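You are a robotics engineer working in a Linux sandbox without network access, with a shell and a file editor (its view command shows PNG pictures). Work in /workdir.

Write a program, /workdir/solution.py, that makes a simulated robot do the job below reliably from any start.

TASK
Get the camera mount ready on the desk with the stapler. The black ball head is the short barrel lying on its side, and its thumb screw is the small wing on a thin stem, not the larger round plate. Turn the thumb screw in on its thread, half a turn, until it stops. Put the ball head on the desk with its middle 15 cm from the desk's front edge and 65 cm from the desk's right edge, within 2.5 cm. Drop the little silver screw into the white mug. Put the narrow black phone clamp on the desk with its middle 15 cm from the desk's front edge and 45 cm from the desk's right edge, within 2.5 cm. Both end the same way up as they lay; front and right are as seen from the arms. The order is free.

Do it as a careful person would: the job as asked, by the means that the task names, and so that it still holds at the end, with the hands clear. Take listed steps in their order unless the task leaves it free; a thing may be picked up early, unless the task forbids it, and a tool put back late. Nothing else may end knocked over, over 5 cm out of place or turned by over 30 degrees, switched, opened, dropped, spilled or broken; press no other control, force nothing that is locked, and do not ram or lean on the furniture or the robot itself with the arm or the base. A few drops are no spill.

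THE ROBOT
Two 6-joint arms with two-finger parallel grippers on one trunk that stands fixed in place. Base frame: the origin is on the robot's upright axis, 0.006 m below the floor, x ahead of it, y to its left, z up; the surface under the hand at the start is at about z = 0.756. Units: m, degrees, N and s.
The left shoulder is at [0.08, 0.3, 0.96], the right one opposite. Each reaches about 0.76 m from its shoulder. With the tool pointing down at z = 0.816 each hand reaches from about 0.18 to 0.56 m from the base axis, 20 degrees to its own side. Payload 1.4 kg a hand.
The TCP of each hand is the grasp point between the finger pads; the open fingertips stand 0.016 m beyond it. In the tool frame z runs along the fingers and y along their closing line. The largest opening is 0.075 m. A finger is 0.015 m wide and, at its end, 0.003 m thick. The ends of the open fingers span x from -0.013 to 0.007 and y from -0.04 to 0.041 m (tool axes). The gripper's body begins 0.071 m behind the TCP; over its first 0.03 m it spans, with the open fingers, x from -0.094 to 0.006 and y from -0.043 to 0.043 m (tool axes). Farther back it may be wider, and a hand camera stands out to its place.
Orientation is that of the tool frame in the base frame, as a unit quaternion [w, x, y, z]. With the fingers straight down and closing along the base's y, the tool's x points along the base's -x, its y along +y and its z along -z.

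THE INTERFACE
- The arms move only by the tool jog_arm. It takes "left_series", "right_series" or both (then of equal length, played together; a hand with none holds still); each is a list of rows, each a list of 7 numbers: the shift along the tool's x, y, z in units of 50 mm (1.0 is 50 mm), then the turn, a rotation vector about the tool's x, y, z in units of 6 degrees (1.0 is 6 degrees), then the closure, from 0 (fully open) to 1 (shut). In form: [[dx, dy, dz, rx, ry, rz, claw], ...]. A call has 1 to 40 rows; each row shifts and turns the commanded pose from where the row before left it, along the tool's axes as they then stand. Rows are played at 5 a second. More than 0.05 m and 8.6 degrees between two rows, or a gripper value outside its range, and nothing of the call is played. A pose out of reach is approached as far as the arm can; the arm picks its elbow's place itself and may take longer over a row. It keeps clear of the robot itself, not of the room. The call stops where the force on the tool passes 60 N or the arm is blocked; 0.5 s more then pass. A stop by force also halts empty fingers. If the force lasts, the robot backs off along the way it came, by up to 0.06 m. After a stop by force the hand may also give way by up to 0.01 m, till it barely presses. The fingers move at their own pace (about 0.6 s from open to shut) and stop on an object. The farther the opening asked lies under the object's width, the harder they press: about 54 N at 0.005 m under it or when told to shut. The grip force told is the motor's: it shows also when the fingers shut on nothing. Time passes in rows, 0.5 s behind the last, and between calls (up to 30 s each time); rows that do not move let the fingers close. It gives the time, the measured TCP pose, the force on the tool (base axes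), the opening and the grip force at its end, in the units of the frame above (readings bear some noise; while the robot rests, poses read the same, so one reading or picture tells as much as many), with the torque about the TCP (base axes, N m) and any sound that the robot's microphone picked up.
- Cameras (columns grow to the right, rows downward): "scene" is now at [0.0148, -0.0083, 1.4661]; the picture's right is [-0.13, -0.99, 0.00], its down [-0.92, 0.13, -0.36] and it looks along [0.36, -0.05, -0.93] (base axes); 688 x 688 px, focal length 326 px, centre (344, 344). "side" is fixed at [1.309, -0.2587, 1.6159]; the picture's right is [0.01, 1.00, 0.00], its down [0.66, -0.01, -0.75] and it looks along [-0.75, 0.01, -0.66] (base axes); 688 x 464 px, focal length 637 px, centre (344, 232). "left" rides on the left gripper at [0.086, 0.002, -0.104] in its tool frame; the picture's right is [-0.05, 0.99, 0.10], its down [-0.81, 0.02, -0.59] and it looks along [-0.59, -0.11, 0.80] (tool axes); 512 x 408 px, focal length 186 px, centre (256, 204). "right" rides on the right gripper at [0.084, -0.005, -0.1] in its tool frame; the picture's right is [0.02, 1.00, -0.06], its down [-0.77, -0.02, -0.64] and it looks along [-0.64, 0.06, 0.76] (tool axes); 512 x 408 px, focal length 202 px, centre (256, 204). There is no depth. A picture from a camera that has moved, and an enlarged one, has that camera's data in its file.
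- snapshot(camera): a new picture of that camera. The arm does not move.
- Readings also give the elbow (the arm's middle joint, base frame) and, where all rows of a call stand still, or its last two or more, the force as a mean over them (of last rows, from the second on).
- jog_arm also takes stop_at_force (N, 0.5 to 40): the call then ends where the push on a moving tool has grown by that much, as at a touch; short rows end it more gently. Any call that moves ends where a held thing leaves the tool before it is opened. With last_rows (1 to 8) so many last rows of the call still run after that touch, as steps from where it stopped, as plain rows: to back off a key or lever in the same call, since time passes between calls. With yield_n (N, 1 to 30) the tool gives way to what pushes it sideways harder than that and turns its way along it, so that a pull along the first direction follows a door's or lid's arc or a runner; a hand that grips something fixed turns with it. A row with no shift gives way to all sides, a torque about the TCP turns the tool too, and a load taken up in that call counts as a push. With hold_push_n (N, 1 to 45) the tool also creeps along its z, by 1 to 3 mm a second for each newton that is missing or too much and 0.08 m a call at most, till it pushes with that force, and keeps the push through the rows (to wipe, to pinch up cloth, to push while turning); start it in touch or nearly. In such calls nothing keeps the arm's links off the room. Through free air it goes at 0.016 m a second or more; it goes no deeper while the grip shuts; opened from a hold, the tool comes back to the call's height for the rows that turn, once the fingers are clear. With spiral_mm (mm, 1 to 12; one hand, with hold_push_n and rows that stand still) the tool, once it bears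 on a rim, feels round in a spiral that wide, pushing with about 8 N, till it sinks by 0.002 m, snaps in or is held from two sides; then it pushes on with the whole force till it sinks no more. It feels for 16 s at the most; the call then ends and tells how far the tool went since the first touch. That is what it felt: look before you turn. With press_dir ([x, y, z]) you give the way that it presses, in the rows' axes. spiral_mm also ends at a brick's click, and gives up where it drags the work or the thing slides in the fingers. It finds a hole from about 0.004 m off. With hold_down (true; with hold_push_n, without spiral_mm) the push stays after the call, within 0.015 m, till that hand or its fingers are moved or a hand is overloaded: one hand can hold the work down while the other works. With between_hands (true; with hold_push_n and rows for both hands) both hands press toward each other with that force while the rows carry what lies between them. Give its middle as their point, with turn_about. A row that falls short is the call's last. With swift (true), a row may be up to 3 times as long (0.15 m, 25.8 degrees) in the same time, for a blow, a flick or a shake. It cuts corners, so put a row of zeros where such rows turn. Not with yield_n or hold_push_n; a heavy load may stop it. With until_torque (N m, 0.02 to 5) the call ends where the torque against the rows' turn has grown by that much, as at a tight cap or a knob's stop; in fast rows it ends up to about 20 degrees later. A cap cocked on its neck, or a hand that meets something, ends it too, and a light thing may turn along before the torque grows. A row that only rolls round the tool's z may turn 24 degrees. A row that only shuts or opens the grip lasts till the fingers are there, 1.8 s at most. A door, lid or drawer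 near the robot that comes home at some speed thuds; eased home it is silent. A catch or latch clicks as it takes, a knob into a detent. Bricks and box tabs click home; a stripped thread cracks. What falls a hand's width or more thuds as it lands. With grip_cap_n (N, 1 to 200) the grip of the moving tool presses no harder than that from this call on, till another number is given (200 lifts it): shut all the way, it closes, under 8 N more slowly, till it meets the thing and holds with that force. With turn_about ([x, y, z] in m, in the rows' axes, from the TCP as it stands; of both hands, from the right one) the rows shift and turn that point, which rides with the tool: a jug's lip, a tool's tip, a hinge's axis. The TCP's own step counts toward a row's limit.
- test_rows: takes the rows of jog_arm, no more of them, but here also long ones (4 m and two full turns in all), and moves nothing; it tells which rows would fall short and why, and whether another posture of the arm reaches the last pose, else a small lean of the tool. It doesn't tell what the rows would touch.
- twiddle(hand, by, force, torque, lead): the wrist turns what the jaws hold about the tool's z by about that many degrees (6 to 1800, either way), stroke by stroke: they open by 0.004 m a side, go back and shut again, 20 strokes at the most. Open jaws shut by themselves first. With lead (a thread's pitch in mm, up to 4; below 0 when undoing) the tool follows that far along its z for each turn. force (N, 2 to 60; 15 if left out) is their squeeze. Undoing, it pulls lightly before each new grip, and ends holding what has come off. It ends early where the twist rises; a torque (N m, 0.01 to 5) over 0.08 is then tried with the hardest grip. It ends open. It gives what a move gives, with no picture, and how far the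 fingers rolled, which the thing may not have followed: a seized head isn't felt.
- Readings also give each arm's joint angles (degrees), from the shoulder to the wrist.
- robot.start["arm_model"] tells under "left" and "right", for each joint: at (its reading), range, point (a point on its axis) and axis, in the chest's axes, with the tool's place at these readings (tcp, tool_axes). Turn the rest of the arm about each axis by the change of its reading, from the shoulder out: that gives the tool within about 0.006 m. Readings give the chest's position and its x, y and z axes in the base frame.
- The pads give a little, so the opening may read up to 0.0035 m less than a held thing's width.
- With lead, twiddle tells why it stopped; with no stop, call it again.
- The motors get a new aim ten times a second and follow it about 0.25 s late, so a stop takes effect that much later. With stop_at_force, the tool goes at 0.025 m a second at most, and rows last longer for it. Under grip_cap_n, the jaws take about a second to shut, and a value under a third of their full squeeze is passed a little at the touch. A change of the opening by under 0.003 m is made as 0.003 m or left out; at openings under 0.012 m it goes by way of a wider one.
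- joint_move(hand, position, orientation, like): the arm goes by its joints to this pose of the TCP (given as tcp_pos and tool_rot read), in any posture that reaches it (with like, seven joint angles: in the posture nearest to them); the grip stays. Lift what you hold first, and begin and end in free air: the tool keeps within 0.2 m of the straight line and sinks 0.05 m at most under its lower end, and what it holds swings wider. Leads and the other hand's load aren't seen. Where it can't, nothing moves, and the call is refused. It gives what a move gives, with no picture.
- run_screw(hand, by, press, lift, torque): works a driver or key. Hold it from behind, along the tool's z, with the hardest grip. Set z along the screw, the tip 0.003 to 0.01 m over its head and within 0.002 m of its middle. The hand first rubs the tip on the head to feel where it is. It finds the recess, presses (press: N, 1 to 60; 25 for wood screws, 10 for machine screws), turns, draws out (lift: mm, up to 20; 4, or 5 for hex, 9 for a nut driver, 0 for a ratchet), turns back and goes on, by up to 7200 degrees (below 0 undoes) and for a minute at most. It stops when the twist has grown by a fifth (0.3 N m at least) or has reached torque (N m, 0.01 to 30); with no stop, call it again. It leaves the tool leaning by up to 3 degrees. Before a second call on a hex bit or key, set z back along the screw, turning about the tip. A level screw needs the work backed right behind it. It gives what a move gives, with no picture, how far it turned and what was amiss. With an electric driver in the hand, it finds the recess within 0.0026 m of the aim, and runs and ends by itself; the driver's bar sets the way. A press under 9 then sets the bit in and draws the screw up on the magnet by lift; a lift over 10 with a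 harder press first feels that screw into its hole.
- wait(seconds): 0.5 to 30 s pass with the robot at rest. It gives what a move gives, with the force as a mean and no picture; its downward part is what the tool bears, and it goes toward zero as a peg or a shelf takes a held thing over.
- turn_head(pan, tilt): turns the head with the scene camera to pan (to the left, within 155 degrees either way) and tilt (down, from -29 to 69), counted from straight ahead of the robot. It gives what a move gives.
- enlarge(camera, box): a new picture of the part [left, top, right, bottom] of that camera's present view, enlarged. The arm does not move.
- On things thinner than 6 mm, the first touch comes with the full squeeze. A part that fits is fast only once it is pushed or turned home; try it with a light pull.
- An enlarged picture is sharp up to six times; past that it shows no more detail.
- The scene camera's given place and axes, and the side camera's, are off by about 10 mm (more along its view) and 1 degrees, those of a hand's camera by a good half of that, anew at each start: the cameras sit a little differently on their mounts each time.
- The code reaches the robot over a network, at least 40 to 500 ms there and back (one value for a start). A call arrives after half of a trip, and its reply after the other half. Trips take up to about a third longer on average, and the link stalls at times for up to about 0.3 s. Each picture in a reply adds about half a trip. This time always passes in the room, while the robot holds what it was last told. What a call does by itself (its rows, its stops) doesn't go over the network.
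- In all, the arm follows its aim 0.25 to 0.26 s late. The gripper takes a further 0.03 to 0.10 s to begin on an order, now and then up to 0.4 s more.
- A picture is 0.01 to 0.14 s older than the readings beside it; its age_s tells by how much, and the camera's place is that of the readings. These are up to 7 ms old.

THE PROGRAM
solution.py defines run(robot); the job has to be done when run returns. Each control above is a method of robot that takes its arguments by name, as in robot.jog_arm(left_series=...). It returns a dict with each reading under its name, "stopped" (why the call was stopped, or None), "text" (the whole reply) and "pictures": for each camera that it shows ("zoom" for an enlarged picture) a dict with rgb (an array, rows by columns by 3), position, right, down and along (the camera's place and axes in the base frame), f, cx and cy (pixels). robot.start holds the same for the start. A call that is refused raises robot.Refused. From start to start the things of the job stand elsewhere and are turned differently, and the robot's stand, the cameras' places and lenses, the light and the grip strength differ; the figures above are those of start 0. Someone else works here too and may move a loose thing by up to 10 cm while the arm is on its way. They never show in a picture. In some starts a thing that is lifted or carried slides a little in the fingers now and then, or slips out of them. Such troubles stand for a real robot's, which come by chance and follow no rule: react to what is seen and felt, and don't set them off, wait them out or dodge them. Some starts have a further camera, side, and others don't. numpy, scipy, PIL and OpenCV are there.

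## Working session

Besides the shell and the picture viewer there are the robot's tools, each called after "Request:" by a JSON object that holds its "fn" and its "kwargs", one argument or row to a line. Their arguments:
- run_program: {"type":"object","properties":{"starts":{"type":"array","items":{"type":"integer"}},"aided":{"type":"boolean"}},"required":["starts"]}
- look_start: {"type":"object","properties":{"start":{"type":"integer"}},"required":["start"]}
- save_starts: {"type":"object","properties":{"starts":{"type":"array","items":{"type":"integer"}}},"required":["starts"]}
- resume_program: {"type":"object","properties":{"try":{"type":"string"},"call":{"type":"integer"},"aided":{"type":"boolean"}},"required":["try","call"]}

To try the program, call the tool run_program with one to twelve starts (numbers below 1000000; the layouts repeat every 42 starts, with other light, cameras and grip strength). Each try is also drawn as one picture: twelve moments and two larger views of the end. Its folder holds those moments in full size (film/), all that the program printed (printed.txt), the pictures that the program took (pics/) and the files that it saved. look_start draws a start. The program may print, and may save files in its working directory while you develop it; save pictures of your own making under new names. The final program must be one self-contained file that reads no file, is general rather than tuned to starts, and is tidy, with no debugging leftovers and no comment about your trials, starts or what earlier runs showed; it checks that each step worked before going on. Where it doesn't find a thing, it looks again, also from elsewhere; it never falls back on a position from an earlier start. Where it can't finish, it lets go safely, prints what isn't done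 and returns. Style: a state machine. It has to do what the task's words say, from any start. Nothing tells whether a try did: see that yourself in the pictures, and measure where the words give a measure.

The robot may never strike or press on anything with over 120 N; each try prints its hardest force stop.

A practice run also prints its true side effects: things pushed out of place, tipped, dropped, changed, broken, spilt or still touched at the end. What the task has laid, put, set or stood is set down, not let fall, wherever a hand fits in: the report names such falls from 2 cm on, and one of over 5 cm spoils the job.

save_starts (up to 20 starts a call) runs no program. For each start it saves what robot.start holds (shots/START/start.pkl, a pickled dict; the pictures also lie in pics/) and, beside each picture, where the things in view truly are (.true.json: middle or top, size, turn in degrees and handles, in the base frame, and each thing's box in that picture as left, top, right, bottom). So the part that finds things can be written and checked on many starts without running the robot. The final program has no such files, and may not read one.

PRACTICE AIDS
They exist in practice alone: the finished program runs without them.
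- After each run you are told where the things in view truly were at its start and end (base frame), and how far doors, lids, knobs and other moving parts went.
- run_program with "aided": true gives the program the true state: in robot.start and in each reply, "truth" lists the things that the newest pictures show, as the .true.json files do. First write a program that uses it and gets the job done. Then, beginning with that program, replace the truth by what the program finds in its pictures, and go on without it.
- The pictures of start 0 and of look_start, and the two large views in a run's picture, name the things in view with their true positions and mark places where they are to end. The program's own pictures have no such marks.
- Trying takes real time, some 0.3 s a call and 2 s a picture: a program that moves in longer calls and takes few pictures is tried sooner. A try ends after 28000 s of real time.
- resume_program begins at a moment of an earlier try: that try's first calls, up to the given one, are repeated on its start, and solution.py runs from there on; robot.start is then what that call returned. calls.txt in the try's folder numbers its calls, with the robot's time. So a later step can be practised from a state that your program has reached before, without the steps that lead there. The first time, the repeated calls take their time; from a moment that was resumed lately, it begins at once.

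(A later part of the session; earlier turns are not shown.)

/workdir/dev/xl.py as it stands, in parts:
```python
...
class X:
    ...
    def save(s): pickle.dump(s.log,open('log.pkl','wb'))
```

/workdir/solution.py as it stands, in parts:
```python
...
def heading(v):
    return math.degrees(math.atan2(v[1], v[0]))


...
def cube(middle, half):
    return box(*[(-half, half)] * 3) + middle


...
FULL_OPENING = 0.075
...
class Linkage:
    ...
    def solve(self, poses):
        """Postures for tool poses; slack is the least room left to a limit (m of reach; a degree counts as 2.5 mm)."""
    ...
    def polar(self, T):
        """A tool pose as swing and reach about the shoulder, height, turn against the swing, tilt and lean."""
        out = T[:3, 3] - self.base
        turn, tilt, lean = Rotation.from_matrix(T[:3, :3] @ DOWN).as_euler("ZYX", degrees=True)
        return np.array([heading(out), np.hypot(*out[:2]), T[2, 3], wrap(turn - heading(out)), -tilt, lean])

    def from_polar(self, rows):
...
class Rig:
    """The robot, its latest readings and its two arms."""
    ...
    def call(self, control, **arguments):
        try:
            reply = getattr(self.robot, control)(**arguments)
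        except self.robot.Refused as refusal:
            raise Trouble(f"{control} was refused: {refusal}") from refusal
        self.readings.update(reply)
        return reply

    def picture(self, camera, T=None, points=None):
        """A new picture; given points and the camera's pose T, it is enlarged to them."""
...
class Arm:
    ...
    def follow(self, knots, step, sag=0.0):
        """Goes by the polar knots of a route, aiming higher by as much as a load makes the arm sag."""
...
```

View /workdir/runs/025_start160/film.png

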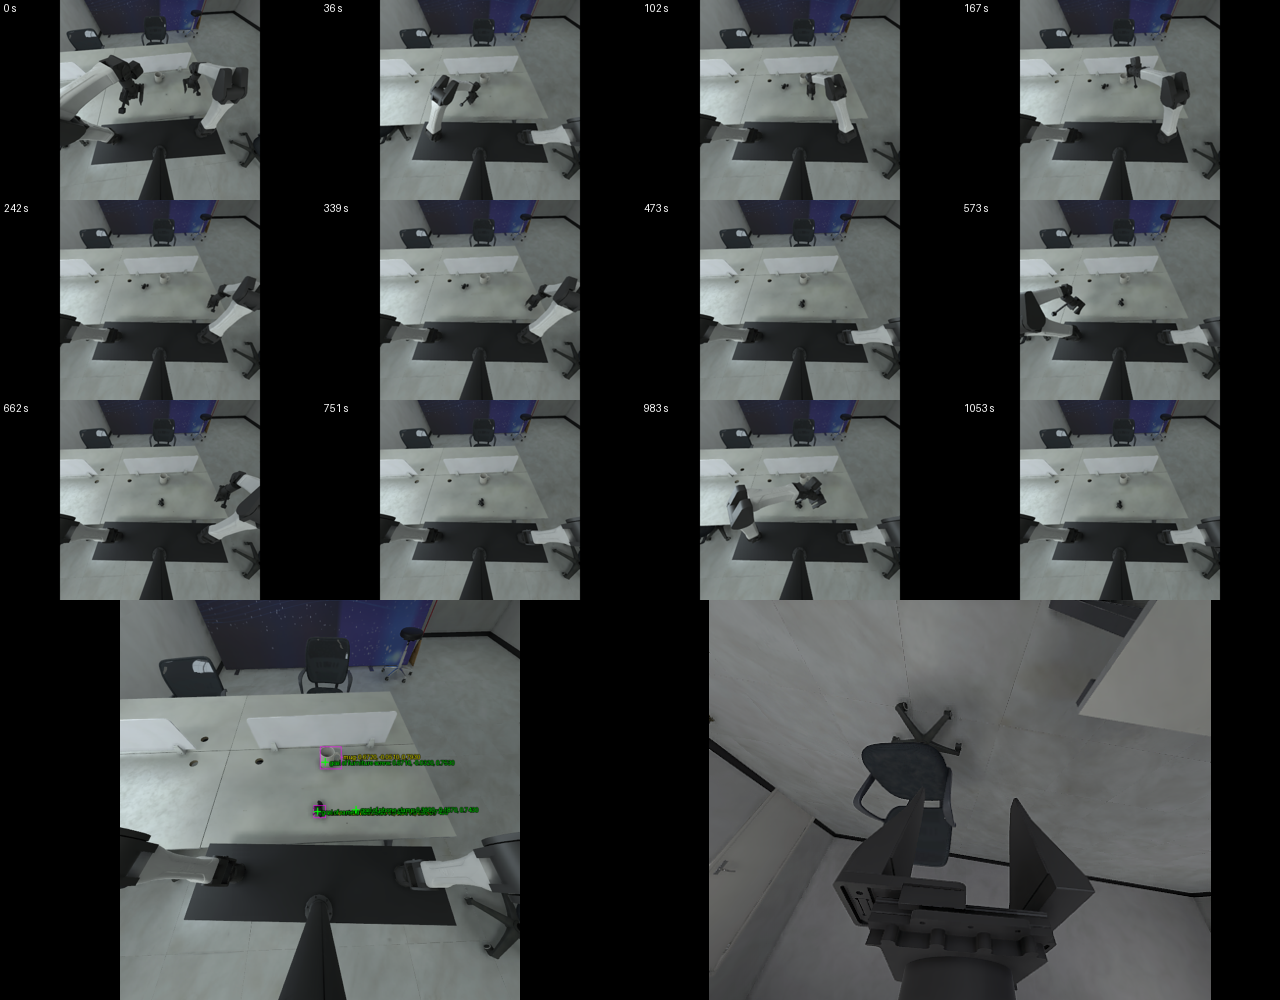

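```bash
cd /workdir && sed -n 1,400p src/80_job.py
```

```text
# --------------------------------------------------------------------------- the job

Hold = namedtuple("Hold", "arm thing grasp")
CHORES = {"screw": "the little screw is not in the mug",
          "thumb screw": "the thumb screw is not turned in to its stop",
          "ball head": "the ball head is not in its place",
          "clamp": "the phone clamp is not in its place",
          "mug": "the mug is not back where it stood"}
NEEDS = {"screw": ("mug", "screw"), "thumb screw": ("ball head",)}
LIGHT_GRIP, FULL_GRIP = 12, 200
TRIES = 6  # for each chore
WELL_PLACED = 0.008
HALF_TURN = 180
STOP_TORQUE = 0.17  # beyond what the free thread takes


class Job:
    """The state machine. Each state is a method that does one step, checks it and returns the next state."""

    def __init__(self, robot):
        self.rig, self.world = Rig(robot), World()
        self.head = Head(self.rig)
        self.holder, self.twister = self.rig.right, self.rig.left
        self.done, self.tries, self.misses = {"mug"}, Counter(), Counter()
        self.ready = self.screw_released = False
        self.overview = self.chore = self.hold = self.spot = None
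        self.turned = 0.0

    def run(self):
        state = self.prepare
        while state:
            try:
                state = state()
            except (Trouble, ValueError, cv2.error) as trouble:  # the last two come from a picture that allows no fit
                print(f"Trouble in {state.__name__}: {trouble}.")
                self.tries["trouble"] += 1
                state = self.recover if self.tries["trouble"] < 25 else self.finish

    # states

    def prepare(self):
        """Clears the view, finds the desk, feels its height and measures the cameras' mounts."""
        self.tries["prepare"] += 1
        if self.tries["prepare"] > 3:
            return self.finish
        for arm in self.rig.arms:
            self.park(arm)
        self.head.calibrate((62, 67, 58)[self.tries["prepare"] - 1])
        self.locate_desk(SHOULDER_PLATE[0, 2] - 0.1)
        self.survey(("mug", "ball head", "clamp", "screw"))
        heights = []
        for arm in self.rig.arms:
            heights.append(self.feel_desk(arm))
            self.park(arm)
        if np.ptp(heights) > 0.025:
            raise Trouble("the hands disagree about the desk's height")
        for arm, height in zip(self.rig.arms, heights):
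            arm.bias[2] += np.mean(heights) - height
        self.locate_desk(np.mean(heights))
        self.ready = True
        return self.choose

    def choose(self):
        """Looks at the desk with the hands clear, notes what is done and picks the next chore."""
        self.survey({"mug", "ball head", "clamp", "screw"} - (self.done & {"screw"}))
        if self.screw_released and "screw" not in self.world.things:
            self.done.add("screw")
        self.screw_released = False
        for name in self.world.goals:
            lenient = name in self.done or name == "mug" or self.tries[name] >= TRIES / 2
            self.done.discard(name)
            if self.world.distance(name, name) < WELL_PLACED * (1.5 if lenient else 1):
                self.done.add(name)
        waiting = [chore for chore in CHORES if chore not in self.done and self.tries[chore] < TRIES]
        if "thumb screw" in waiting and "ball head" in waiting:
            waiting.remove("ball head")
        if "clamp" in waiting and self.world.distance("clamp", "ball head") < 0.1:
            waiting.insert(0, "clamp")
        if not waiting:
            return self.finish
        self.chore = min(waiting, key=lambda chore: (chore == "mug", self.tries[chore] // 3))
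        self.tries[self.chore] += 1
        return self.look_around

    def look_around(self):
        """Searches with the hands' cameras for what the chore needs and the scene camera does not show."""
        for name in NEEDS.get(self.chore, [self.chore]):
            if name not in self.world.things and not self.search_by_hand(name):
                self.tries[self.chore] += 2
                raise Trouble(f"the {name} cannot be found within reach")
        return {"screw": self.take_screw, "thumb screw": self.take_ball_head}.get(self.chore, self.take_to_goal)

    def take_to_goal(self):
        thing = self.world.things[self.chore]
        return self.take_across(thing, [self.world.goals[thing.name]])

    def take_screw(self):
        screw = self.world.things["screw"]
        drops = {arm: self.world.drop(arm)[0] for arm in self.rig.arms}
        able = [arm for arm in drops if drops[arm] > 0]
        if not able:
            raise Trouble("the mug cannot be reached")
        picks = self.world.picks(screw, able, grasps_of(screw))
        if not picks:
            return self.take_across(screw, [])
        self.take(screw, max(picks, key=lambda pick: min(pick.margin, AMPLE) + drops[pick.arm] - pick.grasp.cost))
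        return self.drop_screw

    def drop_screw(self):
        """Carries the screw to the mug, makes sure of the mug and lets the screw go inside its rim."""
        arm = self.hold.arm
        merit, inside, way_out = self.world.drop(arm)
        if merit <= 0:
            raise Trouble("the mug cannot be reached")
        self.carry(shifted(inside, way_out))
        try:
            arm.sight(self.world.things["mug"])
        except Trouble:
            return self.find_mug_again
        for share in (0.6, 0.3, 0.0):
            if arm.settle(shifted(inside, share * way_out), 0.0025) > 0.008:
                arm.move(shifted(inside, way_out))
                raise Trouble("the fingers did not get into the mug")
        arm.grip(arm.width + 0.009)
        self.hold, self.screw_released = None, True
        arm.move(shifted(inside, way_out))
        self.park(arm)
        return self.choose

    def find_mug_again(self):
        arm = self.hold.arm
        self.tries["find mug"] += 1
        arm.move(arm.pose @ pose((0, 0, -0.02)))
        self.travel(arm, arm.linkage.from_polar([30 * arm.side, 0.32, self.world.floor + 0.16, 0, 10, 0])[0])
        self.survey(("mug", "ball head", "clamp"))
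        if "mug" not in self.world.things or self.tries["find mug"] > TRIES:
            raise Trouble("the mug cannot be made out")
        return self.drop_screw

    def take_ball_head(self):
        """The holder takes the ball head by the rear of its barrel, which leaves the thumb screw free."""
        world, thing = self.world, self.world.things["ball head"]
        grasps = [grasp for grasp in grasps_of(thing) if grasp.T[1, 1] > 0.98 and grasp.T[0, 2] > 0.1]
        presentations = world.presentations(self.twister)

        def merit(pick):
            return min(world.presenting(self.holder, pick.grasp, presentations)[0], pick.margin) - pick.grasp.cost

        best = max(world.picks(thing, [self.holder], grasps), key=merit, default=None)
        if best is None or merit(best) < (0.008 if self.tries["thumb screw"] < 3 else 0.0):
            return self.take_across(thing, [])
        self.take(thing, best)
        return self.present

    def present(self):
        """Raises the thumb screw toward the other hand."""
        _, frame = self.world.presenting(self.holder, self.hold.grasp, self.world.presentations(self.twister))
        self.carry(frame @ self.hold.grasp.seat)
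        self.holder.settle(frame @ self.hold.grasp.seat, 0.004)
        return self.pinch_wing

    def pinch_wing(self):
        """The twister looks at the held ball head twice on its way in, and shuts its fingers on the wing."""
        arm, thing, frame = self.twister, self.hold.thing, self.held_frame()

        def pinch(standoff):
            return frame @ wing_pinch(self.turned, standoff, thing.scale)

        arm.opening = 0.045
        self.travel(arm, pinch(HOVER))
        arm.fade()
        arm.doubt = 2 * arm.doubt  # the holder's bias counts too
        for standoff in (HOVER, 0.014):
            arm.settle(pinch(standoff), 0.003)
            view = arm.view(cube(frame[:3, 3], 0.04))
            view.hide(self.holder.hand(), 0.004 * view.pixels_per_metre(frame[:3, 3]))
            arm.sight_outline(view, lambda swing: moved(frame, thing.swung(swing)), 1, 0.3 * np.median(view.grey),
                              swings=(0, 12, 24, 40))
        arm.grip(0.016)
        arm.settle(pinch(0.011))
        if arm.settle(pinch(0)) > 0.004 or not 0.002 < arm.pinch(FULL_GRIP) < 0.007:
            raise Trouble("the fingers did not close on the thumb screw")
        return self.turn_thumb_screw

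    def turn_thumb_screw(self):
        """Rolls the wing in, in small steps near the half turn, until its stop is felt or seen to drag the barrel."""
        arm, seat = self.twister, self.hold.grasp.seat
        width, free, resisted, hard = arm.width, [0.1, 0.1], 0, False
        while not hard and resisted < (2 if self.turned > HALF_TURN + 3 else 6) and self.turned < HALF_TURN + 20:
            step = 3 if resisted else np.clip(HALF_TURN - 6 - self.turned, 3, 12)
            before = arm.reading
            arm.play(line(arm.aim, arm.aim @ pose(rotation=rot("z", step)), turn=5))
            if arm.width < 0.002:
                raise Trouble("the fingers slipped off the thumb screw")
            self.turned += math.degrees(turn_between(before, arm.reading)[2])
            torque = -arm.read("torque") @ arm.reading[:3, 2]
            excess = torque - np.median(free[-4:])
            hard = excess > 4 * STOP_TORQUE or arm.width > width + 0.002
            resisted = resisted + 1 if excess > STOP_TORQUE else 0
            if not resisted and self.turned < HALF_TURN - 5:
                free.append(torque)
        felt = hard or (resisted and self.turned > HALF_TURN)
        self.turned = self.turned - 8 if resisted else 0.0
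        self.release_wing()
        self.check_hold(firm=False)
        if not felt and math.degrees(turn_between(seat, self.hold.grasp.seat)[1]) < 5:
            raise Trouble("the thumb screw did not come to its stop")
        self.done.add("thumb screw")
        self.park(arm)
        self.spot = self.world.goals["ball head"]
        return self.set_down

    def set_down(self):
        """Carries what is held to its spot, or to a free one, lowers it till it rests and lets it go."""
        arm, thing, grasp = self.hold
        for spots in ([self.spot], self.world.free_spots(thing.name)[:6]):
            merit, there, way_out = self.world.placing(arm, thing, grasp, spots)
            if merit > 0:
                break
        self.carry(shifted(there.pose @ grasp.seat, CARRY * UP), firm=False)
        target = there.pose @ self.hold.grasp.seat
        arm.settle(shifted(target, 0.01 * UP), 0.002, 3)
        arm.touch_down(0.03)
        target[2, 3] = arm.pose[2, 3]
        arm.settle(target, 0.003, 3)
        self.let_go(way_out)
        self.park(arm)
        return self.choose

    def recover(self):
        """Sets down what is still held, and takes the hands away for a new look."""
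        self.release_wing()
        if self.hold and self.hold.arm.width < 0.002:
            self.hold = None
        for arm in self.rig.arms:
            if not self.hold or arm is not self.hold.arm:
                self.park(arm)
        if not self.hold:
            return self.choose if self.ready else self.prepare
        self.tries["set down"] += 1
        if self.tries["set down"] > 2:
            self.put_down_here()
            return self.recover
        self.spot = self.held_frame()[:3, 3]
        return self.set_down

    def finish(self):
        """Leaves the hands empty and clear, and tells what is not done."""
        try:
            self.release_wing()
            if self.hold:
                self.put_down_here()
            for arm in self.rig.arms:
                self.park(arm)
        except Trouble as trouble:
            print(f"Not done: the hands are not clear, because {trouble}.")
        for chore, complaint in CHORES.items():
            if chore not in self.done:
                print(f"Not done: {complaint}.")

    # steps that the states share

    def locate_desk(self, height):
        world = self.world
        world.desk, world.floor = self.head.measure_desk(height), height
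        world.goals = {name: apply(world.desk.frame, (*place, 0)) for name, place in GOALS.items()}

    def survey(self, names):
        self.overview, self.world.things = self.head.view(), {}
        self.world.search(self.head, self.overview, names)
        self.world.note_clutter(self.overview)

    def search_by_hand(self, name):
        """Looks for a thing at the scene camera's blind spots, and once more from close by where it shows."""
        things = self.world.things
        for spot in self.world.blind_spots(self.overview.eye):
            self.look_at(spot, name)
            if name in things:
                from_afar = things.pop(name)
                self.look_at(from_afar.at, name)
                things.setdefault(name, from_afar)
                self.world.note_clutter(self.overview)
                return True
        return False

    def look_at(self, spot, name):
        world = self.world
        (merit, vantage), arm = max(((world.vantage(arm, spot), arm) for arm in self.rig.arms), key=lambda v: v[0][0])
        if merit < 0.6:
            return
        self.park(arm.other)
        arm.opening = FULL_OPENING
        self.travel(arm, vantage)
        for known in world.things.values():
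            if known.name != "screw" and np.linalg.norm(known.at - spot) < 0.14:
                with suppress(Trouble):
                    arm.sight(known)
        world.search(arm, arm.view().only_near(spot, 0.2), [name])

    def feel_desk(self, arm):
        """Touches a bare spot of the desk with shut fingers; gives the height of their tips."""
        world = self.world
        poses = np.array([pose(spot + TIP * UP, tool_rotation(heading(spot - arm.linkage.base)))
                          for spot in world.free_spots()])
        rooms, _ = world.access(arm, poses, FULL_OPENING, world.blocks())
        self.travel(arm, shifted(poses[np.minimum(rooms, 0.04).argmax()], 0.07 * UP))
        arm.opening = 0
        arm.touch_down(0.15, 0.012)
        height = arm.tip_height()
        arm.move(shifted(arm.pose, 0.025 * UP))
        arm.calibrate_camera()
        return height

    def held_frame(self):
        return self.hold.arm.pose @ inverse(self.hold.grasp.seat)

    def travel(self, arm, goal):
        held, parts = [], arm.other.hand()
        if self.hold:
            held = [self.hold.thing.name]
            if self.hold.arm is not arm:
                parts += moved(self.held_frame(), self.hold.thing.shape)
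        arm.follow(self.world.route(arm, goal, [*self.world.blocks(*held), *map(Block.around, parts)]), 0.03)

    def park(self, arm):
        parked = arm.linkage.from_polar([88 * arm.side, 0.29, 1.0, 0, 15, 0])[0]
        if gap(arm.pose, parked)[0] > 0.04:
            self.travel(arm, parked)

    def take_across(self, thing, spots):
        """Takes a thing to carry it to one of the spots; where the mug stands in the way, it takes the mug first."""
        world = self.world
        if "mug" in world.things and thing.name != "mug":
            grasps = grasps_of(thing)
            room = max((pick.margin for pick in world.picks(thing, self.rig.arms, grasps)), default=-1)
            free = max(world.picks(thing, self.rig.arms, grasps, "mug"), key=lambda pick: pick.margin, default=None)
            if free and room < min(0.008, free.margin - 0.004):
                world.goals.setdefault("mug", world.things["mug"].at)
                self.tries[self.chore] -= 0.5
                thing, spots = world.things["mug"], world.spots_aside(thing, free.arm)
        pick, self.spot = world.transfer(thing, self.rig.arms, spots)
        self.take(thing, pick)
        return self.set_down

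    def take(self, thing, pick):
        """Goes to a thing, looks at it twice on the way down, grips it and lifts it clear of the desk."""
        arm, grasp, target = pick.arm, pick.grasp, thing.pose @ pick.grasp.T
        force = LIGHT_GRIP if thing.name == "screw" else FULL_GRIP
        self.park(arm.other)
        arm.opening = FULL_OPENING if pick.margin > 0.02 else grasp.opening
        self.travel(arm, shifted(target, pick.way_out))
        arm.sight(thing)
        arm.settle(shifted(target, 0.6 * pick.way_out), 0.002)
        if thing.name == "screw":  # too small to show its distance, so the desk is felt before the second look
            arm.opening = grasp.opening
            arm.settle(shifted(target, 0.25 * pick.way_out), 0.002)
            arm.rest_on(thing.floor)
            arm.sight(thing)
            farther = (0.0, 0.004, -0.004)[self.misses[thing.name] % 3]
            target = shifted(target, -farther * unit(target[:3, 0] * [1, 1, 0]))
        else:
            arm.sight(thing)
            arm.grip(grasp.opening)
            arm.settle(shifted(target, 0.4 * pick.way_out), 0.002)
        if arm.settle(target) > 0.005 or not 0.5 * grasp.width < arm.pinch(force) < (grasp.width + grasp.opening) / 2:
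            self.misses[thing.name] += 1
            arm.grip(grasp.opening)
            arm.move(shifted(target, pick.way_out))
            raise Trouble(f"the fingers did not close on the {thing.name}")
        self.hold = Hold(arm, thing, grasp._replace(width=arm.width))
        self.tries["set down"] = 0
        arm.settle(shifted(arm.pose, pick.way_out * CARRY / HOVER), 0.004, 2)
        self.check_hold()

    def check_hold(self, firm=True):
        """Feels that the thing is still in the fingers, and looks at how it sits there."""
        arm, thing, grasp = self.hold
        if arm.width < 0.002:
            raise Trouble(f"the {thing.name} slipped out of the fingers")
        if thing.name not in GOALS:
            return
        seat, quality = arm.find_seat(thing.shape, grasp)
        if quality > 0.55:
            self.hold = Hold(arm, thing, grasp._replace(T=seat, seat=seat))
        if firm and (quality < 0.4 or min(gap(T, seat)[0] for T in (grasp.T, grasp.seat)) > 0.008):
            raise Trouble(f"the {thing.name} does not sit well in the fingers")

    def carry(self, goal, firm=True):
        arm, thing, grasp = self.hold
        load = spheres_of(thing)
        load[:, :3] = apply(inverse(grasp.seat), load[:, :3])
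        sag = np.clip(0.7 * (arm.aim - arm.reading)[2, 3], 0.003, 0.02)
        arm.follow(self.world.route(arm, goal, self.world.blocks(thing.name), load), 0.018, sag)
        self.check_hold(firm)

    def release_wing(self):
        """Opens the twister and draws it back, if it is at the thumb screw."""
        arm = self.twister
        if gap(arm.pose, self.holder.pose)[0] < 0.07:
            arm.play([arm.reading])
```

```bash
cd /workdir && head -c 1500 runs/025_start159/calls.txt; ls runs/025_start159/pics; cat runs/025_start159/pics/$(ls runs/025_start159/pics | grep json | tail -1)
```

```text
1 6.5 s jog_arm
2 12.3 s jog_arm
3 13.5 s turn_head
4 13.7 s snapshot
5 14.0 s snapshot
6 14.6 s snapshot
7 15.9 s enlarge
8 18.9 s enlarge
9 20.2 s enlarge
10 20.6 s enlarge
11 27.2 s jog_arm
12 28.4 s jog_arm
13 29.7 s jog_arm
14 31.0 s jog_arm
15 32.3 s jog_arm
16 33.6 s jog_arm
17 34.9 s jog_arm
18 36.2 s jog_arm
19 37.1 s jog_arm
20 38.4 s jog_arm
21 39.7 s jog_arm
22 39.8 s enlarge
23 41.5 s jog_arm
24 41.6 s enlarge
25 48.3 s jog_arm
26 54.8 s jog_arm
27 56.1 s jog_arm
28 57.4 s jog_arm
29 58.7 s jog_arm
30 60.0 s jog_arm
31 61.2 s jog_arm
32 62.5 s jog_arm
33 63.8 s jog_arm
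34 65.1 s jog_arm
35 66.0 s jog_arm
36 67.3 s jog_arm
37 68.6 s jog_arm
38 68.8 s enlarge
39 70.2 s jog_arm
40 70.4 s enlarge
41 77.4 s jog_arm
42 77.6 s snapshot
43 78.2 s snapshot
44 79.3 s enlarge
45 82.3 s enlarge
46 83.5 s enlarge
47 83.9 s enlarge
48 92.0 s jog_arm
49 92.2 s enlarge
50 93.8 s jog_arm
51 94.7 s jog_arm
52 96.2 s jog_arm
53 97.3 s jog_arm
54 98.4 s jog_arm
55 99.5 s jog_arm
56 100.6 s jog_arm
57 101.5 s jog_arm
58 101.7 s enlarge
59 102.7 s jog_arm
60 103.6 s jog_arm
61 104.5 s jog_arm
62 105.4 s jog_arm
63 106.3 s jog_arm
64 107.2 s jog_arm
65 108.1 s jog_arm
66 109.0 s jog_arm
67 111.7 s jog_arm
68 112.7 s jog_arm
69 114.4 s jog_arm
70 115.7 s jog_arm
71 122.0 s jog_arm
72 122.2 s enlarge
73 124.2 s jog_arm
74 125.2 s jog_arm
75 126.7 s jog_arm
76 128.2 s jog_arm
77 129.5 s jog_arm
78 131.6 s jog_arm
79 136.2 s jog_arm
80 136.3 s snapshot
81 137.8 s enlarge
82 140.9 s enlarge000_left.json
000_left.png
000_right.json
000_right.png
000_scene.json
000_scene.png
000_side.json
000_side.png
006_scene.json
006_scene.png
007_scene.json
007_scene.png
008_scene.json
008_scene.png
009_zoom.json
009_zoom.png
010_zoom.json
010_zoom.png
011_zoom.json
011_zoom.png
013_zoom.json
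013_zoom.png
028_zoom.json
028_zoom.png
030_zoom.json
030_zoom.png
048_zoom.json
048_zoom.png
051_zoom.json
051_zoom.png
054_scene.json
054_scene.png
055_scene.json
055_scene.png
056_zoom.json
056_zoom.png
057_zoom.json
057_zoom.png
058_zoom.json
058_zoom.png
060_zoom.json
060_zoom.png
063_zoom.json
063_zoom.png
073_zoom.json
073_zoom.png
091_zoom.json
091_zoom.png
100_scene.json
100_scene.png
101_zoom.json
101_zoom.png
102_zoom.json
102_zoom.png
103_zoom.json
103_zoom.png
104_zoom.json
104_zoom.png
105_zoom.json
105_zoom.png
106_zoom.json
106_zoom.png
107_zoom.json
107_zoom.png
109_zoom.json
109_zoom.png
112_zoom.json
112_zoom.png
115_zoom.json
115_zoom.png
124_zoom.json
124_zoom.png
127_zoom.json
127_zoom.png
133_zoom.json
133_zoom.png
135_zoom.json
135_zoom.png
175_zoom.json
175_zoom.png
180_zoom.json
180_zoom.png
195_scene.json
195_scene.png
196_zoom.json
196_zoom.png
197_zoom.json
197_zoom.png
198_zoom.json
198_zoom.png
201_zoom.json
201_zoom.png
206_zoom.json
206_zoom.png
221_zoom.json
221_zoom.png
223_zoom.json
223_zoom.png
242_scene.json
242_scene.png
243_zoom.json
243_zoom.png
244_zoom.json
244_zoom.png
245_zoom.json
245_zoom.png
{"position": [0.0253, 0.0, 1.4739], "right": [0.0009, -1.0, 0.0], "down": [-0.8834, -0.0008, -0.4686], "along": [0.4686, 0.0004, -0.8834], "f": 1938.1, "cx": -448.7, "cy": 146.6, "age_s": 0.114}
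```

```bash
cd /workdir && ls src shots | head -70 && grep -n "^class \|^def \|    def " src/*kin* src/*rig* src/*arm* src/*robot* 2>/dev/null | head -90; sed -n '/^class Linkage/,/^class [A-KM-Z]/p' solution.py | head -150
```

```text
shots:
0
1
10
11
12
13
14
15
16
17
18
19
2
20
21
22
23
24
25
26
27
28
29
3
30
31
32
33
34
35
36
37
38
39
4
40
41
42
43
44
45
46
47
48
49
5
50
51
52
53
54
55
56
57
58
59
6
7
8
9

src:
00_head.py
10_geometry.py
20_shapes.py
30_pictures.py
40_kinematics.py
50_finding.py
60_robot.py
src/40_kinematics.py:7:def tool_rotation(turn, tilt=0.0):
src/40_kinematics.py:12:class Linkage:
src/40_kinematics.py:15:    def __init__(self, model, chest):
src/40_kinematics.py:29:    def jacobian(self, angles, tcp):
src/40_kinematics.py:38:    def solve(self, poses):
src/40_kinematics.py:60:    def polar(self, T):
src/40_kinematics.py:66:    def from_polar(self, rows):
src/40_kinematics.py:75:class Block:
src/40_kinematics.py:78:    def __init__(self, centre, turn, half, top, radius=0.0):
src/40_kinematics.py:83:    def around(cls, points):
src/40_kinematics.py:87:    def beside(self, points):
src/40_kinematics.py:92:    def distance(self, points):
src/40_kinematics.py:97:def carried(poses, spheres):
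src/40_kinematics.py:103:def room_around(spheres, blocks, floor=-1.0):
src/60_robot.py:3:class Trouble(Exception):
src/60_robot.py:7:class Rig:
src/60_robot.py:10:    def __init__(self, robot):
src/60_robot.py:15:    def call(self, control, **arguments):
src/60_robot.py:23:    def picture(self, camera, T=None, points=None):
src/60_robot.py:34:class Head:
src/60_robot.py:37:    def __init__(self, rig):
src/60_robot.py:41:    def calibrate(self, tilt):
src/60_robot.py:46:        def seen(mount):
src/60_robot.py:55:    def measure_desk(self, height):
src/60_robot.py:61:        def desk(x, y, turn, depth, width):
src/60_robot.py:64:        def seen(values):
src/60_robot.py:73:    def view(self, points=None):
src/60_robot.py:78:class Arm:
src/60_robot.py:84:    def __init__(self, rig, name):
src/60_robot.py:94:    def read(self, what):
src/60_robot.py:98:    def reading(self):
src/60_robot.py:102:    def pose(self):
src/60_robot.py:106:    def width(self):
src/60_robot.py:110:    def other(self):
src/60_robot.py:113:    def slack(self, poses):
src/60_robot.py:116:    def hand(self):
src/60_robot.py:119:    def parts(self):
src/60_robot.py:132:    def play(self, aims, **options):
src/60_robot.py:147:    def follow(self, knots, step, sag=0.0):
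src/60_robot.py:158:    def move(self, goal, step=0.012):
src/60_robot.py:161:    def settle(self, goal, tolerance=0.0012, tries=8):
src/60_robot.py:181:    def touch_down(self, limit, step=0.004):
src/60_robot.py:192:    def tip_height(self):
src/60_robot.py:195:    def rest_on(self, floor):
src/60_robot.py:202:    def grip(self, opening, **options):
src/60_robot.py:207:    def pinch(self, force):
src/60_robot.py:214:    def calibrate_camera(self):
src/60_robot.py:222:            def seen(mount, shape=parts[:4]):
src/60_robot.py:233:    def view(self, points=None):
src/60_robot.py:239:    def fade(self):
src/60_robot.py:246:    def explain(self, view, point, shift):
src/60_robot.py:254:    def as_seen(self, bias, parts):
src/60_robot.py:259:    def adopt(self, bias, doubt, good):
src/60_robot.py:265:    def sight_outline(self, view, parts, polarity, contrast, swings=(0,)):
src/60_robot.py:271:        def seen(values):
src/60_robot.py:287:    def sight(self, thing):
src/60_robot.py:304:    def find_seat(self, shape, grasp):
src/60_robot.py:310:        def held(six):
class Linkage:
    """Closed-form inverse kinematics of one arm, from the robot's own arm model."""

    def __init__(self, model, chest):
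        point, at = np.array(model["point"]) + chest, np.array(model["at"])
        axes, tcp = np.array(model["tool_axes"]), np.array(model["tcp"]) + chest
        wrist = point[6] + axes[2] * ((point[5] - point[6]) @ axes[2])
        upper, fore = point[3] - point[1], point[4] - point[3]
        self.base = np.array([point[0, 0], point[0, 1], point[1, 2]])
        self.offset = np.linalg.norm(point[1] - self.base)
        self.upper, self.fore = np.linalg.norm(upper), np.linalg.norm(fore)
        self.neck = np.linalg.norm(wrist - point[4])
        self.wrist_in_tool = axes @ (wrist - tcp)
        self.crook = at[3] - math.degrees(math.acos(unit(upper) @ unit(fore)))
        self.limits = np.array(model["range"])[[1, 3, 4, 5, 6]]
        self.joints = [(k, point[k], np.array(axis), at[k]) for k, axis in enumerate(model["axis"]) if any(axis)]

    def jacobian(self, angles, tcp):
        """How the TCP shifts and the tool turns, in base axes, with each joint."""
        T, columns = np.eye(4), []
        for k, point, axis, at in self.joints:
            direction = T[:3, :3] @ axis
            columns.append([*np.cross(direction, tcp - apply(T, point)), *direction])
            T = T @ nudge([*point, *axis * math.radians(angles[k] - at)]) @ pose(-point)
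        return np.array(columns).T

    def solve(self, poses):
        """Postures for tool poses; slack is the least room left to a limit (m of reach; a degree counts as 2.5 mm)."""
        x, y, z, p = (poses[:, :3, k] for k in range(4))
        wrist = p + poses[:, :3, :3] @ self.wrist_in_tool
        out = unit((wrist - self.base) * [1, 1, 0])
        pitch = np.arctan2(np.sum(z * out, 1), -z[:, 2])
        lean = np.arcsin(np.clip(np.sum(z * np.cross(UP, out), 1), -1, 1))
        sin, cos = np.sin(pitch)[:, None], np.cos(pitch)[:, None]
        unrolled = -cos * out - sin * UP
        roll = np.arctan2(-np.sum(y * unrolled, 1), np.sum(x * unrolled, 1))
        knuckle = wrist - self.neck * (sin * out - cos * UP)
        r, h = np.sum((knuckle - self.base) * out, 1) - self.offset, knuckle[:, 2] - self.base[2]
        span = np.hypot(r, h)
        bend = np.arccos(np.clip((span ** 2 - self.upper ** 2 - self.fore ** 2) / (2 * self.upper * self.fore), -1, 1))
        lift = np.arctan2(r, h) - np.arctan2(self.fore * np.sin(bend), self.upper + self.fore * np.cos(bend))
        elbow = self.base + out * (self.offset + self.upper * np.sin(lift))[:, None]
        elbow[:, 2] += self.upper * np.cos(lift)
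        joints = np.degrees(np.stack([lift, bend, np.pi - pitch - lift - bend, np.pi / 2 + lean, roll], 1))
        joints += [0, self.crook, -self.crook, 0, 0]
        room = np.minimum(joints - self.limits[:, 0], self.limits[:, 1] - joints) - [0, 0, 0, 10, 0]
        return Posture(np.minimum(0.0025 * room.min(1), self.upper + self.fore - span), wrist, knuckle, elbow)

    def polar(self, T):
        """A tool pose as swing and reach about the shoulder, height, turn against the swing, tilt and lean."""
        out = T[:3, 3] - self.base
        turn, tilt, lean = Rotation.from_matrix(T[:3, :3] @ DOWN).as_euler("ZYX", degrees=True)
        return np.array([heading(out), np.hypot(*out[:2]), T[2, 3], wrap(turn - heading(out)), -tilt, lean])

    def from_polar(self, rows):
        swing, reach, height, turn, tilt, lean = np.reshape(rows, (-1, 6)).T
        poses = np.tile(np.eye(4), (len(swing), 1, 1))
        poses[:, :3, :3] = Rotation.from_euler("ZYX", np.c_[swing + turn, -tilt, lean], degrees=True).as_matrix() @ DOWN
        poses[:, :2, 3] = self.base[:2] + reach[:, None] * np.c_[np.cos(np.radians(swing)), np.sin(np.radians(swing))]
        poses[:, 2, 3] = height
        return poses


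class Block:
```

```bash
cd /workdir && cmp solution.py /tmp/final_v2.py && echo same; for s in 158 159 160 161 162 163 164 165 166 167; do echo $s $(tail -1 runs/025_start$s/calls.txt); done; cat build.sh
```

```text
same
158 265 470.5 s enlarge
159 209 339.2 s enlarge
160 570 1053.0 s enlarge
161 205 314.7 s enlarge
162 296 497.4 s enlarge
163 201 372.5 s enlarge
164 195 344.2 s enlarge
165 218 367.9 s enlarge
166 198 315.8 s enlarge
167 191 321.9 s enlarge
#!/bin/bash
cd /workdir; cat src/*.py > solution.py; [ "$1" = final ] || cat dev/wrap.py >> solution.py; python -m py_compile solution.py && wc -l solution.py
```

```bash
cd /workdir && sed -n 1,33p src/60_robot.py; sed -n 78,160p src/60_robot.py; sed -n 230,238p src/60_robot.py; grep -n "def line" -A10 src/10_geometry.py; tail -8 solution.py; python - <<'EOF'
import pickle
s=pickle.load(open('shots/0/start.pkl','rb')); print(s.keys())
EOF
```

```text
# --------------------------------------------------------------------------- cameras and arms

class Trouble(Exception):
    """A step did not work out."""


class Rig:
    """The robot, its latest readings and its two arms."""

    def __init__(self, robot):
        self.robot, self.readings = robot, dict(robot.start)
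        self.lenses = {name: View.of(picture, np.eye(4)) for name, picture in robot.start["pictures"].items()}
        self.left, self.right = self.arms = Arm(self, "left"), Arm(self, "right")

    def call(self, control, **arguments):
        try:
            reply = getattr(self.robot, control)(**arguments)
        except self.robot.Refused as refusal:
            raise Trouble(f"{control} was refused: {refusal}") from refusal
        self.readings.update(reply)
        return reply

    def picture(self, camera, T=None, points=None):
        """A new picture; given points and the camera's pose T, it is enlarged to them."""
        if points is None:
            return self.call("snapshot", camera=camera)["pictures"][camera]
        lens = self.lenses[camera]
        pixels = lens.project(apply(inverse(T), points))
        span = lens.size * np.clip((np.ptp(pixels, axis=0) / lens.size).max(), 1 / 6, 0.9)
        corner = np.clip((pixels.min(0) + pixels.max(0) - span) / 2, 0, lens.size - span)
        return self.call("enlarge", camera=camera, box=[int(v) for v in (*corner, *corner + span)])["pictures"]["zoom"]


class Arm:
    """One arm. Its readings are off by a bias that changes with posture; its own camera measures that bias."""

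    BIAS_SPREAD = np.array([0.007, 0.007, 0.007, 0.05, 0.05, 0.04])
    FRICTION_LEAD = np.radians([0.13, 0.4, 0.2, 0.2, 0.18, 0.15])

    def __init__(self, rig, name):
        self.rig, self.name, self.side = rig, name, 1 if name == "left" else -1
        self.linkage = Linkage(rig.readings["arm_model"][name], np.array(rig.readings["chest position"]))
        self.aim = self.sighted_from = self.reading
        self.camera = inverse(self.reading) @ camera_pose(rig.readings["pictures"][name])
        self.opening = self.width
        self.bias, self.doubt = np.zeros(6), np.diag(self.BIAS_SPREAD ** 2)
        self.leeway = 0.0  # how much farther off than usual things are looked for; it grows with each miss
        self.leads = np.outer([-1, 1], self.FRICTION_LEAD)  # how far each joint trails its command, either way

    def read(self, what):
        return np.array(self.rig.readings[f"{self.name}_{what}"], float)

    @property
    def reading(self):
        return pose(self.read("tcp_pos"), Rotation.from_quat(np.roll(self.read("tool_rot"), -1)).as_matrix())

    @property
    def pose(self):
        return twisted(self.reading, self.bias)

    @property
    def width(self):
        return float(self.read("gripper_width"))

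    @property
    def other(self):
        return self.rig.right if self is self.rig.left else self.rig.left

    def slack(self, poses):
        return self.linkage.solve(twisted(poses, -self.bias)).slack

    def hand(self):
        return moved(self.pose, hand_parts(self.width))

    def parts(self):
        """Convex parts that cover the arm as it stands."""
        posture, base = self.linkage.solve(self.reading[None]), self.linkage.base
        chain = [base - 0.09 * UP, base, posture.elbow[0], posture.elbow[0] + 0.06 * UP, posture.knuckle[0],
                 posture.wrist[0], apply(self.pose, (-0.044, 0, -0.11))]
        joint = lathe(2, 0, [(-0.047, 0.02), (-0.02, 0.047), (0.02, 0.047), (0.047, 0.02)], 8)
        housing = self.camera[:3, 3] - 0.015 * self.camera[:3, 2]
        stalk = [cube(housing, 0.02), np.vstack([cube(housing, 0.011), cube(housing * [0, 1, 1], 0.011)])]
        links = [np.vstack([a + joint, b + joint]) for a, b in zip(chain, chain[1:])]
        return links + self.hand() + moved(self.pose, stalk)

    # moving

    def play(self, aims, **options):
        """Leads the commanded pose through these poses, one a row."""
        for first in range(0, len(aims), 36):
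            way = [self.aim, *line(self.aim, aims[first], 0.045, 8), *aims[first + 1:first + 36]][:41]
            rows = [[*apply(inverse(a), b[:3, 3]) / 0.05, *np.degrees(turn_between(a, b)) / 6,
                     np.clip(1 - self.opening / FULL_OPENING, 0, 1)] for a, b in zip(way, way[1:])]
            reply = self.rig.call("jog_arm", **{f"{self.name}_series": np.array(rows).tolist()}, **options)
            self.aim = self.reading if reply["stopped"] or "out of reach" in reply["text"] else way[-1]
            if reply["stopped"]:
                raise Trouble(reply["stopped"].split(";")[0])
            if "out of reach" in reply["text"]:  # an absolute move on the spot makes the commanded pose known again
                with suppress(Trouble):
                    self.rig.call("joint_move", hand=self.name, position=self.read("tcp_pos").tolist(),
                                  orientation=self.read("tool_rot").tolist(), like=self.read("joint angles").tolist())

    def follow(self, knots, step, sag=0.0):
        """Goes by the polar knots of a route, aiming higher by as much as a load makes the arm sag."""
        poses = []
        for a, b in zip(knots, knots[1:]):
            swing, reach, height, turn, tilt, lean = b - a
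            length = np.linalg.norm([math.radians(swing) * max(a[1], b[1]), reach, height])
            count = math.ceil(max(length / step, (abs(swing + turn) + math.hypot(tilt, lean)) / 6, 1))
            poses.extend(self.linkage.from_polar(np.linspace(a, b, count + 1)[1:]))
        self.leads = np.outer([-1, 1], self.FRICTION_LEAD)
        self.play(shifted(twisted(poses, -self.bias), sag * UP))

    def move(self, goal, step=0.012):
        self.play(line(self.aim, twisted(goal, -self.bias), step))

            six, spread = fit.values, fit.covariance
        self.camera = given @ nudge(six)

    def view(self, points=None):
        self.fade()
        T = self.pose @ self.camera
        view = View.of(self.rig.picture(self.name, T, points), T)
        return view.hide(self.hand(), 2 + 0.01 * view.f)

80:def line(A, B, step=0.02, turn=6.0):
81-    """Poses on the straight way from A (left out) to B."""
82-    distance, angle = gap(A, B)
83-    share = np.linspace(0, 1, 1 + max(1, math.ceil(distance / step), math.ceil(angle / turn)))[1:, None]
84-    way = np.tile(np.eye(4), (len(share), 1, 1))
85-    way[:, :3, :3] = A[:3, :3] @ Rotation.from_rotvec(share * turn_between(A, B)).as_matrix()
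86-    way[:, :3, 3] = A[:3, 3] + share * (B[:3, 3] - A[:3, 3])
87-    return way
88-
89-
90-def box(x, y, z):
        self.world.things[thing.name] = thing.put(frame[:3, 3], heading(frame[:3, 0]))
        arm.grip(arm.width + 0.018)
        self.hold = None
        arm.settle(shifted(arm.pose, way_out), 0.01, 1)


def run(robot):
    Job(robot).run()
dict_keys(['stopped', 'text', 'time_s', 'left_tcp_pos', 'left_tool_rot', 'left_wrist_force', 'left_torque', 'left_gripper_width', 'left_finger_force', 'left_joint angles', 'left_elbow', 'right_tcp_pos', 'right_tool_rot', 'right_wrist_force', 'right_torque', 'right_gripper_width', 'right_finger_force', 'right_joint angles', 'right_elbow', 'chest position', 'chest axes', 'head pan, tilt', 'pictures', 'arm_model'])
```

```bash
cd /workdir && cp solution.py dev/final_v2.py && head -c 900 shots/0/pics/*scene.true.json; cat > dev/peek.py <<'EOF'


def run(robot):
    import pickle
    from PIL import Image
    saved = pickle.load(open("/workdir/shots/0/start.pkl", "rb"))

    class Proxy:
        start = saved
        def __getattr__(self, name):
            return getattr(robot, name)

    rig = Rig(Proxy())
    rig.call("wait", seconds=0.5)
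    truth = rig.call("snapshot", camera="scene")["truth"]
    things = {t["name"]: t for t in truth} if isinstance(truth, list) else truth
    mug = np.array(things["mug"]["middle"])
    rng = np.random.default_rng(0)
    best = None
    for arm in rig.arms:
        arm.aim, arm.opening = arm.reading, FULL_OPENING
        out = mug - arm.linkage.base
        n = 200000
        rows = np.c_[heading(out) + rng.uniform(-15, 15, n), np.hypot(*out[:2]) + rng.uniform(-.1, .15, n),
                     mug[2] + rng.uniform(0.15, 0.24, n), rng.uniform(-110, 110, n), rng.uniform(-10, 45, n),
                     rng.uniform(-45, 45, n)]
        P = arm.linkage.from_polar(rows)
        C = P @ arm.camera
        d = mug - [0, 0, .04] - C[:, :3, 3]
        local = np.einsum("nij,ni->nj", C[:, :3, :3], d)
        ok = (arm.linkage.solve(P).slack > 0.012) & (local[:, 2] > 0) & (abs(local[:, 0] / local[:, 2]) < 1.0) \
            & (local[:, 1] / local[:, 2] < 0.0) & (local[:, 1] / local[:, 2] > -0.85)
        score = np.where(ok, np.hypot(d[:, 0], d[:, 1]) / -d[:, 2] + 0.0004 * abs(rows[:, 3]), 9)
        k = score.argmin()
        if best is None or score[k] < best[0]:
            best = score[k], arm, rows[k]
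    score, arm, row = best
    a = arm.linkage.polar(arm.reading)
    mid = np.array([row[0], 0.4, 1.0, 0, 25, 0])
    arm.follow([a, mid, row], 0.03)
    reply = rig.call("snapshot", camera=arm.name)
    Image.fromarray(reply["pictures"][arm.name]["rgb"]).save("peek_wide.png")
    Image.fromarray(rig.picture(arm.name, arm.reading @ arm.camera, cube(mug, 0.06))["rgb"]).save("peek.png")
    print("view slope %.2f" % score)
EOF
cat dev/final_v2.py dev/peek.py > solution.py
```

```text
{"time_s": 0.0, "things": [{"name": "camera ball head", "centre": [0.367, 0.11, 0.773], "size": [0.035, 0.063, 0.035], "yaw": -73.0, "tilt": 0, "foot_top_z": [0.756, 0.791], "box": [268, 306, 288, 336]}, {"name": "ball head thumb screw", "centre": [0.361, 0.138, 0.773], "handles": [[0.36, 0.14, 0.773]], "moves": "turns", "axis": [0.29, -0.96, 0.0], "pivot": [0.363, 0.13, 0.773], "now": 0.0, "shut_open": [0.0, 180.0]}, {"name": "front right desk", "top": [0.449, -0.069, 0.756], "size": [1.16, 0.56], "yaw": -90.0}, {"name": "furniture screw", "centre": [0.351, -0.174, 0.762], "size": [0.013, 0.012, 0.012], "yaw": 146.0, "tilt": 11, "foot_top_z": [0.754, 0.769]}, {"name": "mug", "centre": [0.467, -0.337, 0.801], "size": [0.111, 0.075, 0.091], "yaw": -85.0, "tilt": 0, "foot_top_z": [0.756, 0.847], "handles": [[0.472, -0.389, 0.809]], "box": [432, 230, 478, 279]}, {"name": "phone clamp", "cen
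```

```bash
cd /workdir && sed -i 's/\["mug"\]\["middle"\]/["mug"]["centre"]/' dev/peek.py && cat dev/final_v2.py dev/peek.py > solution.py && grep -n "truth" dev/wrap.py | head -5
```

```text
5:_S = {"rig": None, "n": 0, "truth": {}, "calls": 0, "t0": time.time(), "last": {}}
38:    t = r.get("truth") or []
41:        o = _S["last"].get(x["name"]); _S["truth"][x["name"]] = x
75:        _log("  roll", f'{_S["job"].turned:.0f}', "lead", _six(np.r_[arm.reading[:3, :3].T @ twist(arm.reading, arm.aim)[:3], turn_between(arm.reading, arm.aim)]), f"T {arm.read('torque') @ z:.2f} {tq @ z:.2f} F", _v(arm.read("wrist_force"), 1, 0), f"w{arm.width*1000:.1f} h{arm.rig.right.width*1000:.1f}", _S["truth"].get("ball head thumb screw", {}).get("now"))
```

Request:
{"fn": "resume_program", "kwargs": {
  "try": "025_start159",
  "call": 209,
  "aided": true
}}

```text
start 159: the program ran to its end; ended at 349 s after 5 calls; force stops 0; side effects: none; picture: runs/026_start159/film.png
truly, at the start (base frame, m): camera ball head middle [0.351, -0.014, 0.769], turned -99.0 degrees; ball head thumb screw middle [0.358, 0.014, 0.769], turned to 0.0 degrees (shut 0.0, open 180.0); front right desk top [0.446, -0.152, 0.752], turned -91.0 degrees; mug middle [0.408, -0.423, 0.801], turned -126.0 degrees; phone clamp middle [0.688, -0.336, 0.765], turned -123.0 degrees; ball head camera plate middle [0.372, -0.037, 0.769], turned to -0.0 degrees (shut 0.0, open 120.0); clamp jaw middle [0.72, -0.357, 0.763], slid to -0.0 (shut 0.0, open 0.032); stapler arm middle [0.616, 0.038, 0.794], turned to 0.0 degrees (shut 0.0, open 7.0); staple magazine middle [0.618, 0.04, 0.773], turned to -0.0 degrees (shut 0.0, open 6.0); stapler middle [0.617, 0.039, 0.765], turned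 -125.0 degrees; phone stand cradle middle [0.717, 0.01, 0.789], turned to 0.0 degrees (shut 0.0, open 50.0)
truly, at the end (base frame, m): camera ball head middle [0.309, -0.099, 0.769], turned -31.0 degrees; ball head thumb screw middle [0.286, -0.082, 0.769], turned to 180.0 degrees (shut 0.0, open 180.0); front right desk top [0.446, -0.152, 0.752], turned -91.0 degrees; furniture screw middle [0.434, -0.414, 0.765], turned -83.0 degrees; mug middle [0.408, -0.423, 0.801], turned -126.0 degrees; phone clamp middle [0.3, -0.3, 0.765], turned -149.0 degrees; clamp jaw middle [0.32, -0.332, 0.763], slid to -0.0 (shut 0.0, open 0.032)
truly, parts that move: ball head thumb screw turns from 0 (shut) to 180 (open) degrees: 0 at the start, 0 to 180 on the way, 180 at the end; ball head camera plate turns from 0 (shut) to 120 (open) degrees: -0 at the start, -0 to 0.9 on the way, 0.9 at the end; clamp jaw slides from 0 (shut) to 32 (open) mm: -0 at the start, -0 to -0 on the way, -0 at the end; stapler arm turns from 0 (shut) to 7 (open) degrees: 0 at the start, 0 to 0 on the way, 0 at the end; staple magazine turns from 0 (shut) to 6 (open) degrees: -0 at the start, -0 to -0 on the way, -0 at the end; phone stand cradle turns from 0 (shut) to 50 (open) degrees: 0 at the start, 0 to 0 on the way, 0 at the end
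view slope 0.03
```

Request:
{"fn": "resume_program", "kwargs": {
  "try": "025_start158",
  "call": 265,
  "aided": true
}}

```text
start 158: the program ran to its end; ended at 485 s after 6 calls; force stops 0; side effects: none; picture: runs/027_start158/film.png
truly, at the start (base frame, m): camera ball head middle [0.588, -0.047, 0.761], turned -98.0 degrees; front right desk top [0.509, -0.136, 0.744], turned -97.0 degrees; furniture screw middle [0.248, -0.247, 0.749], turned -146.0 degrees; mug middle [0.609, -0.277, 0.793], turned -148.0 degrees; phone clamp middle [0.717, -0.274, 0.757], turned -165.0 degrees
truly, at the end (base frame, m): camera ball head middle [0.383, -0.075, 0.761], turned -62.0 degrees; ball head thumb screw middle [0.372, -0.049, 0.761], turned to 180.0 degrees (shut 0.0, open 180.0); front right desk top [0.509, -0.136, 0.744], turned -97.0 degrees; furniture screw middle [0.644, -0.289, 0.756], turned 30.0 degrees; mug middle [0.609, -0.277, 0.793], turned -148.0 degrees; phone clamp middle [0.354, -0.253, 0.757], turned 180.0 degrees; phone stand cradle middle [0.744, 0.037, 0.781], turned to 0.0 degrees (shut 0.0, open 50.0); phone stand middle [0.74, 0.035, 0.754], turned -90.0 degrees; ball head camera plate middle [0.413, -0.081, 0.761], turned to 0.6 degrees (shut 0.0, open 120.0); stapler arm middle [0.649, 0.09, 0.786], turned to 0.0 degrees (shut 0.0, open 7.0); staple magazine middle [0.646, 0.092, 0.765], turned to -0.0 degrees (shut 0.0, open 6.0); stapler middle [0.647, 0.091, 0.757], turned -35.0 degrees; clamp jaw middle [0.354, -0.291, 0.754], slid to -0.0 (shut 0.0, open 0.032)
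truly, parts that move: ball head camera plate turns from 0 (shut) to 120 (open) degrees: -0 at the start, -0 to 0.7 on the way, 0.6 at the end; stapler arm turns from 0 (shut) to 7 (open) degrees: 0 at the start, 0 to 0 on the way, 0 at the end; phone stand cradle turns from 0 (shut) to 50 (open) degrees: 0 at the start, 0 to 0 on the way, 0 at the end; clamp jaw slides from 0 (shut) to 32 (open) mm: -0 at the start, -0 to -0 on the way, -0 at the end; ball head thumb screw turns from 0 (shut) to 180 (open) degrees: 180 at the start, 180 to 180 on the way, 180 at the end; staple magazine turns from 0 (shut) to 6 (open) degrees: -0 at the start, -0 to -0 on the way, -0 at the end
view slope 0.04
```

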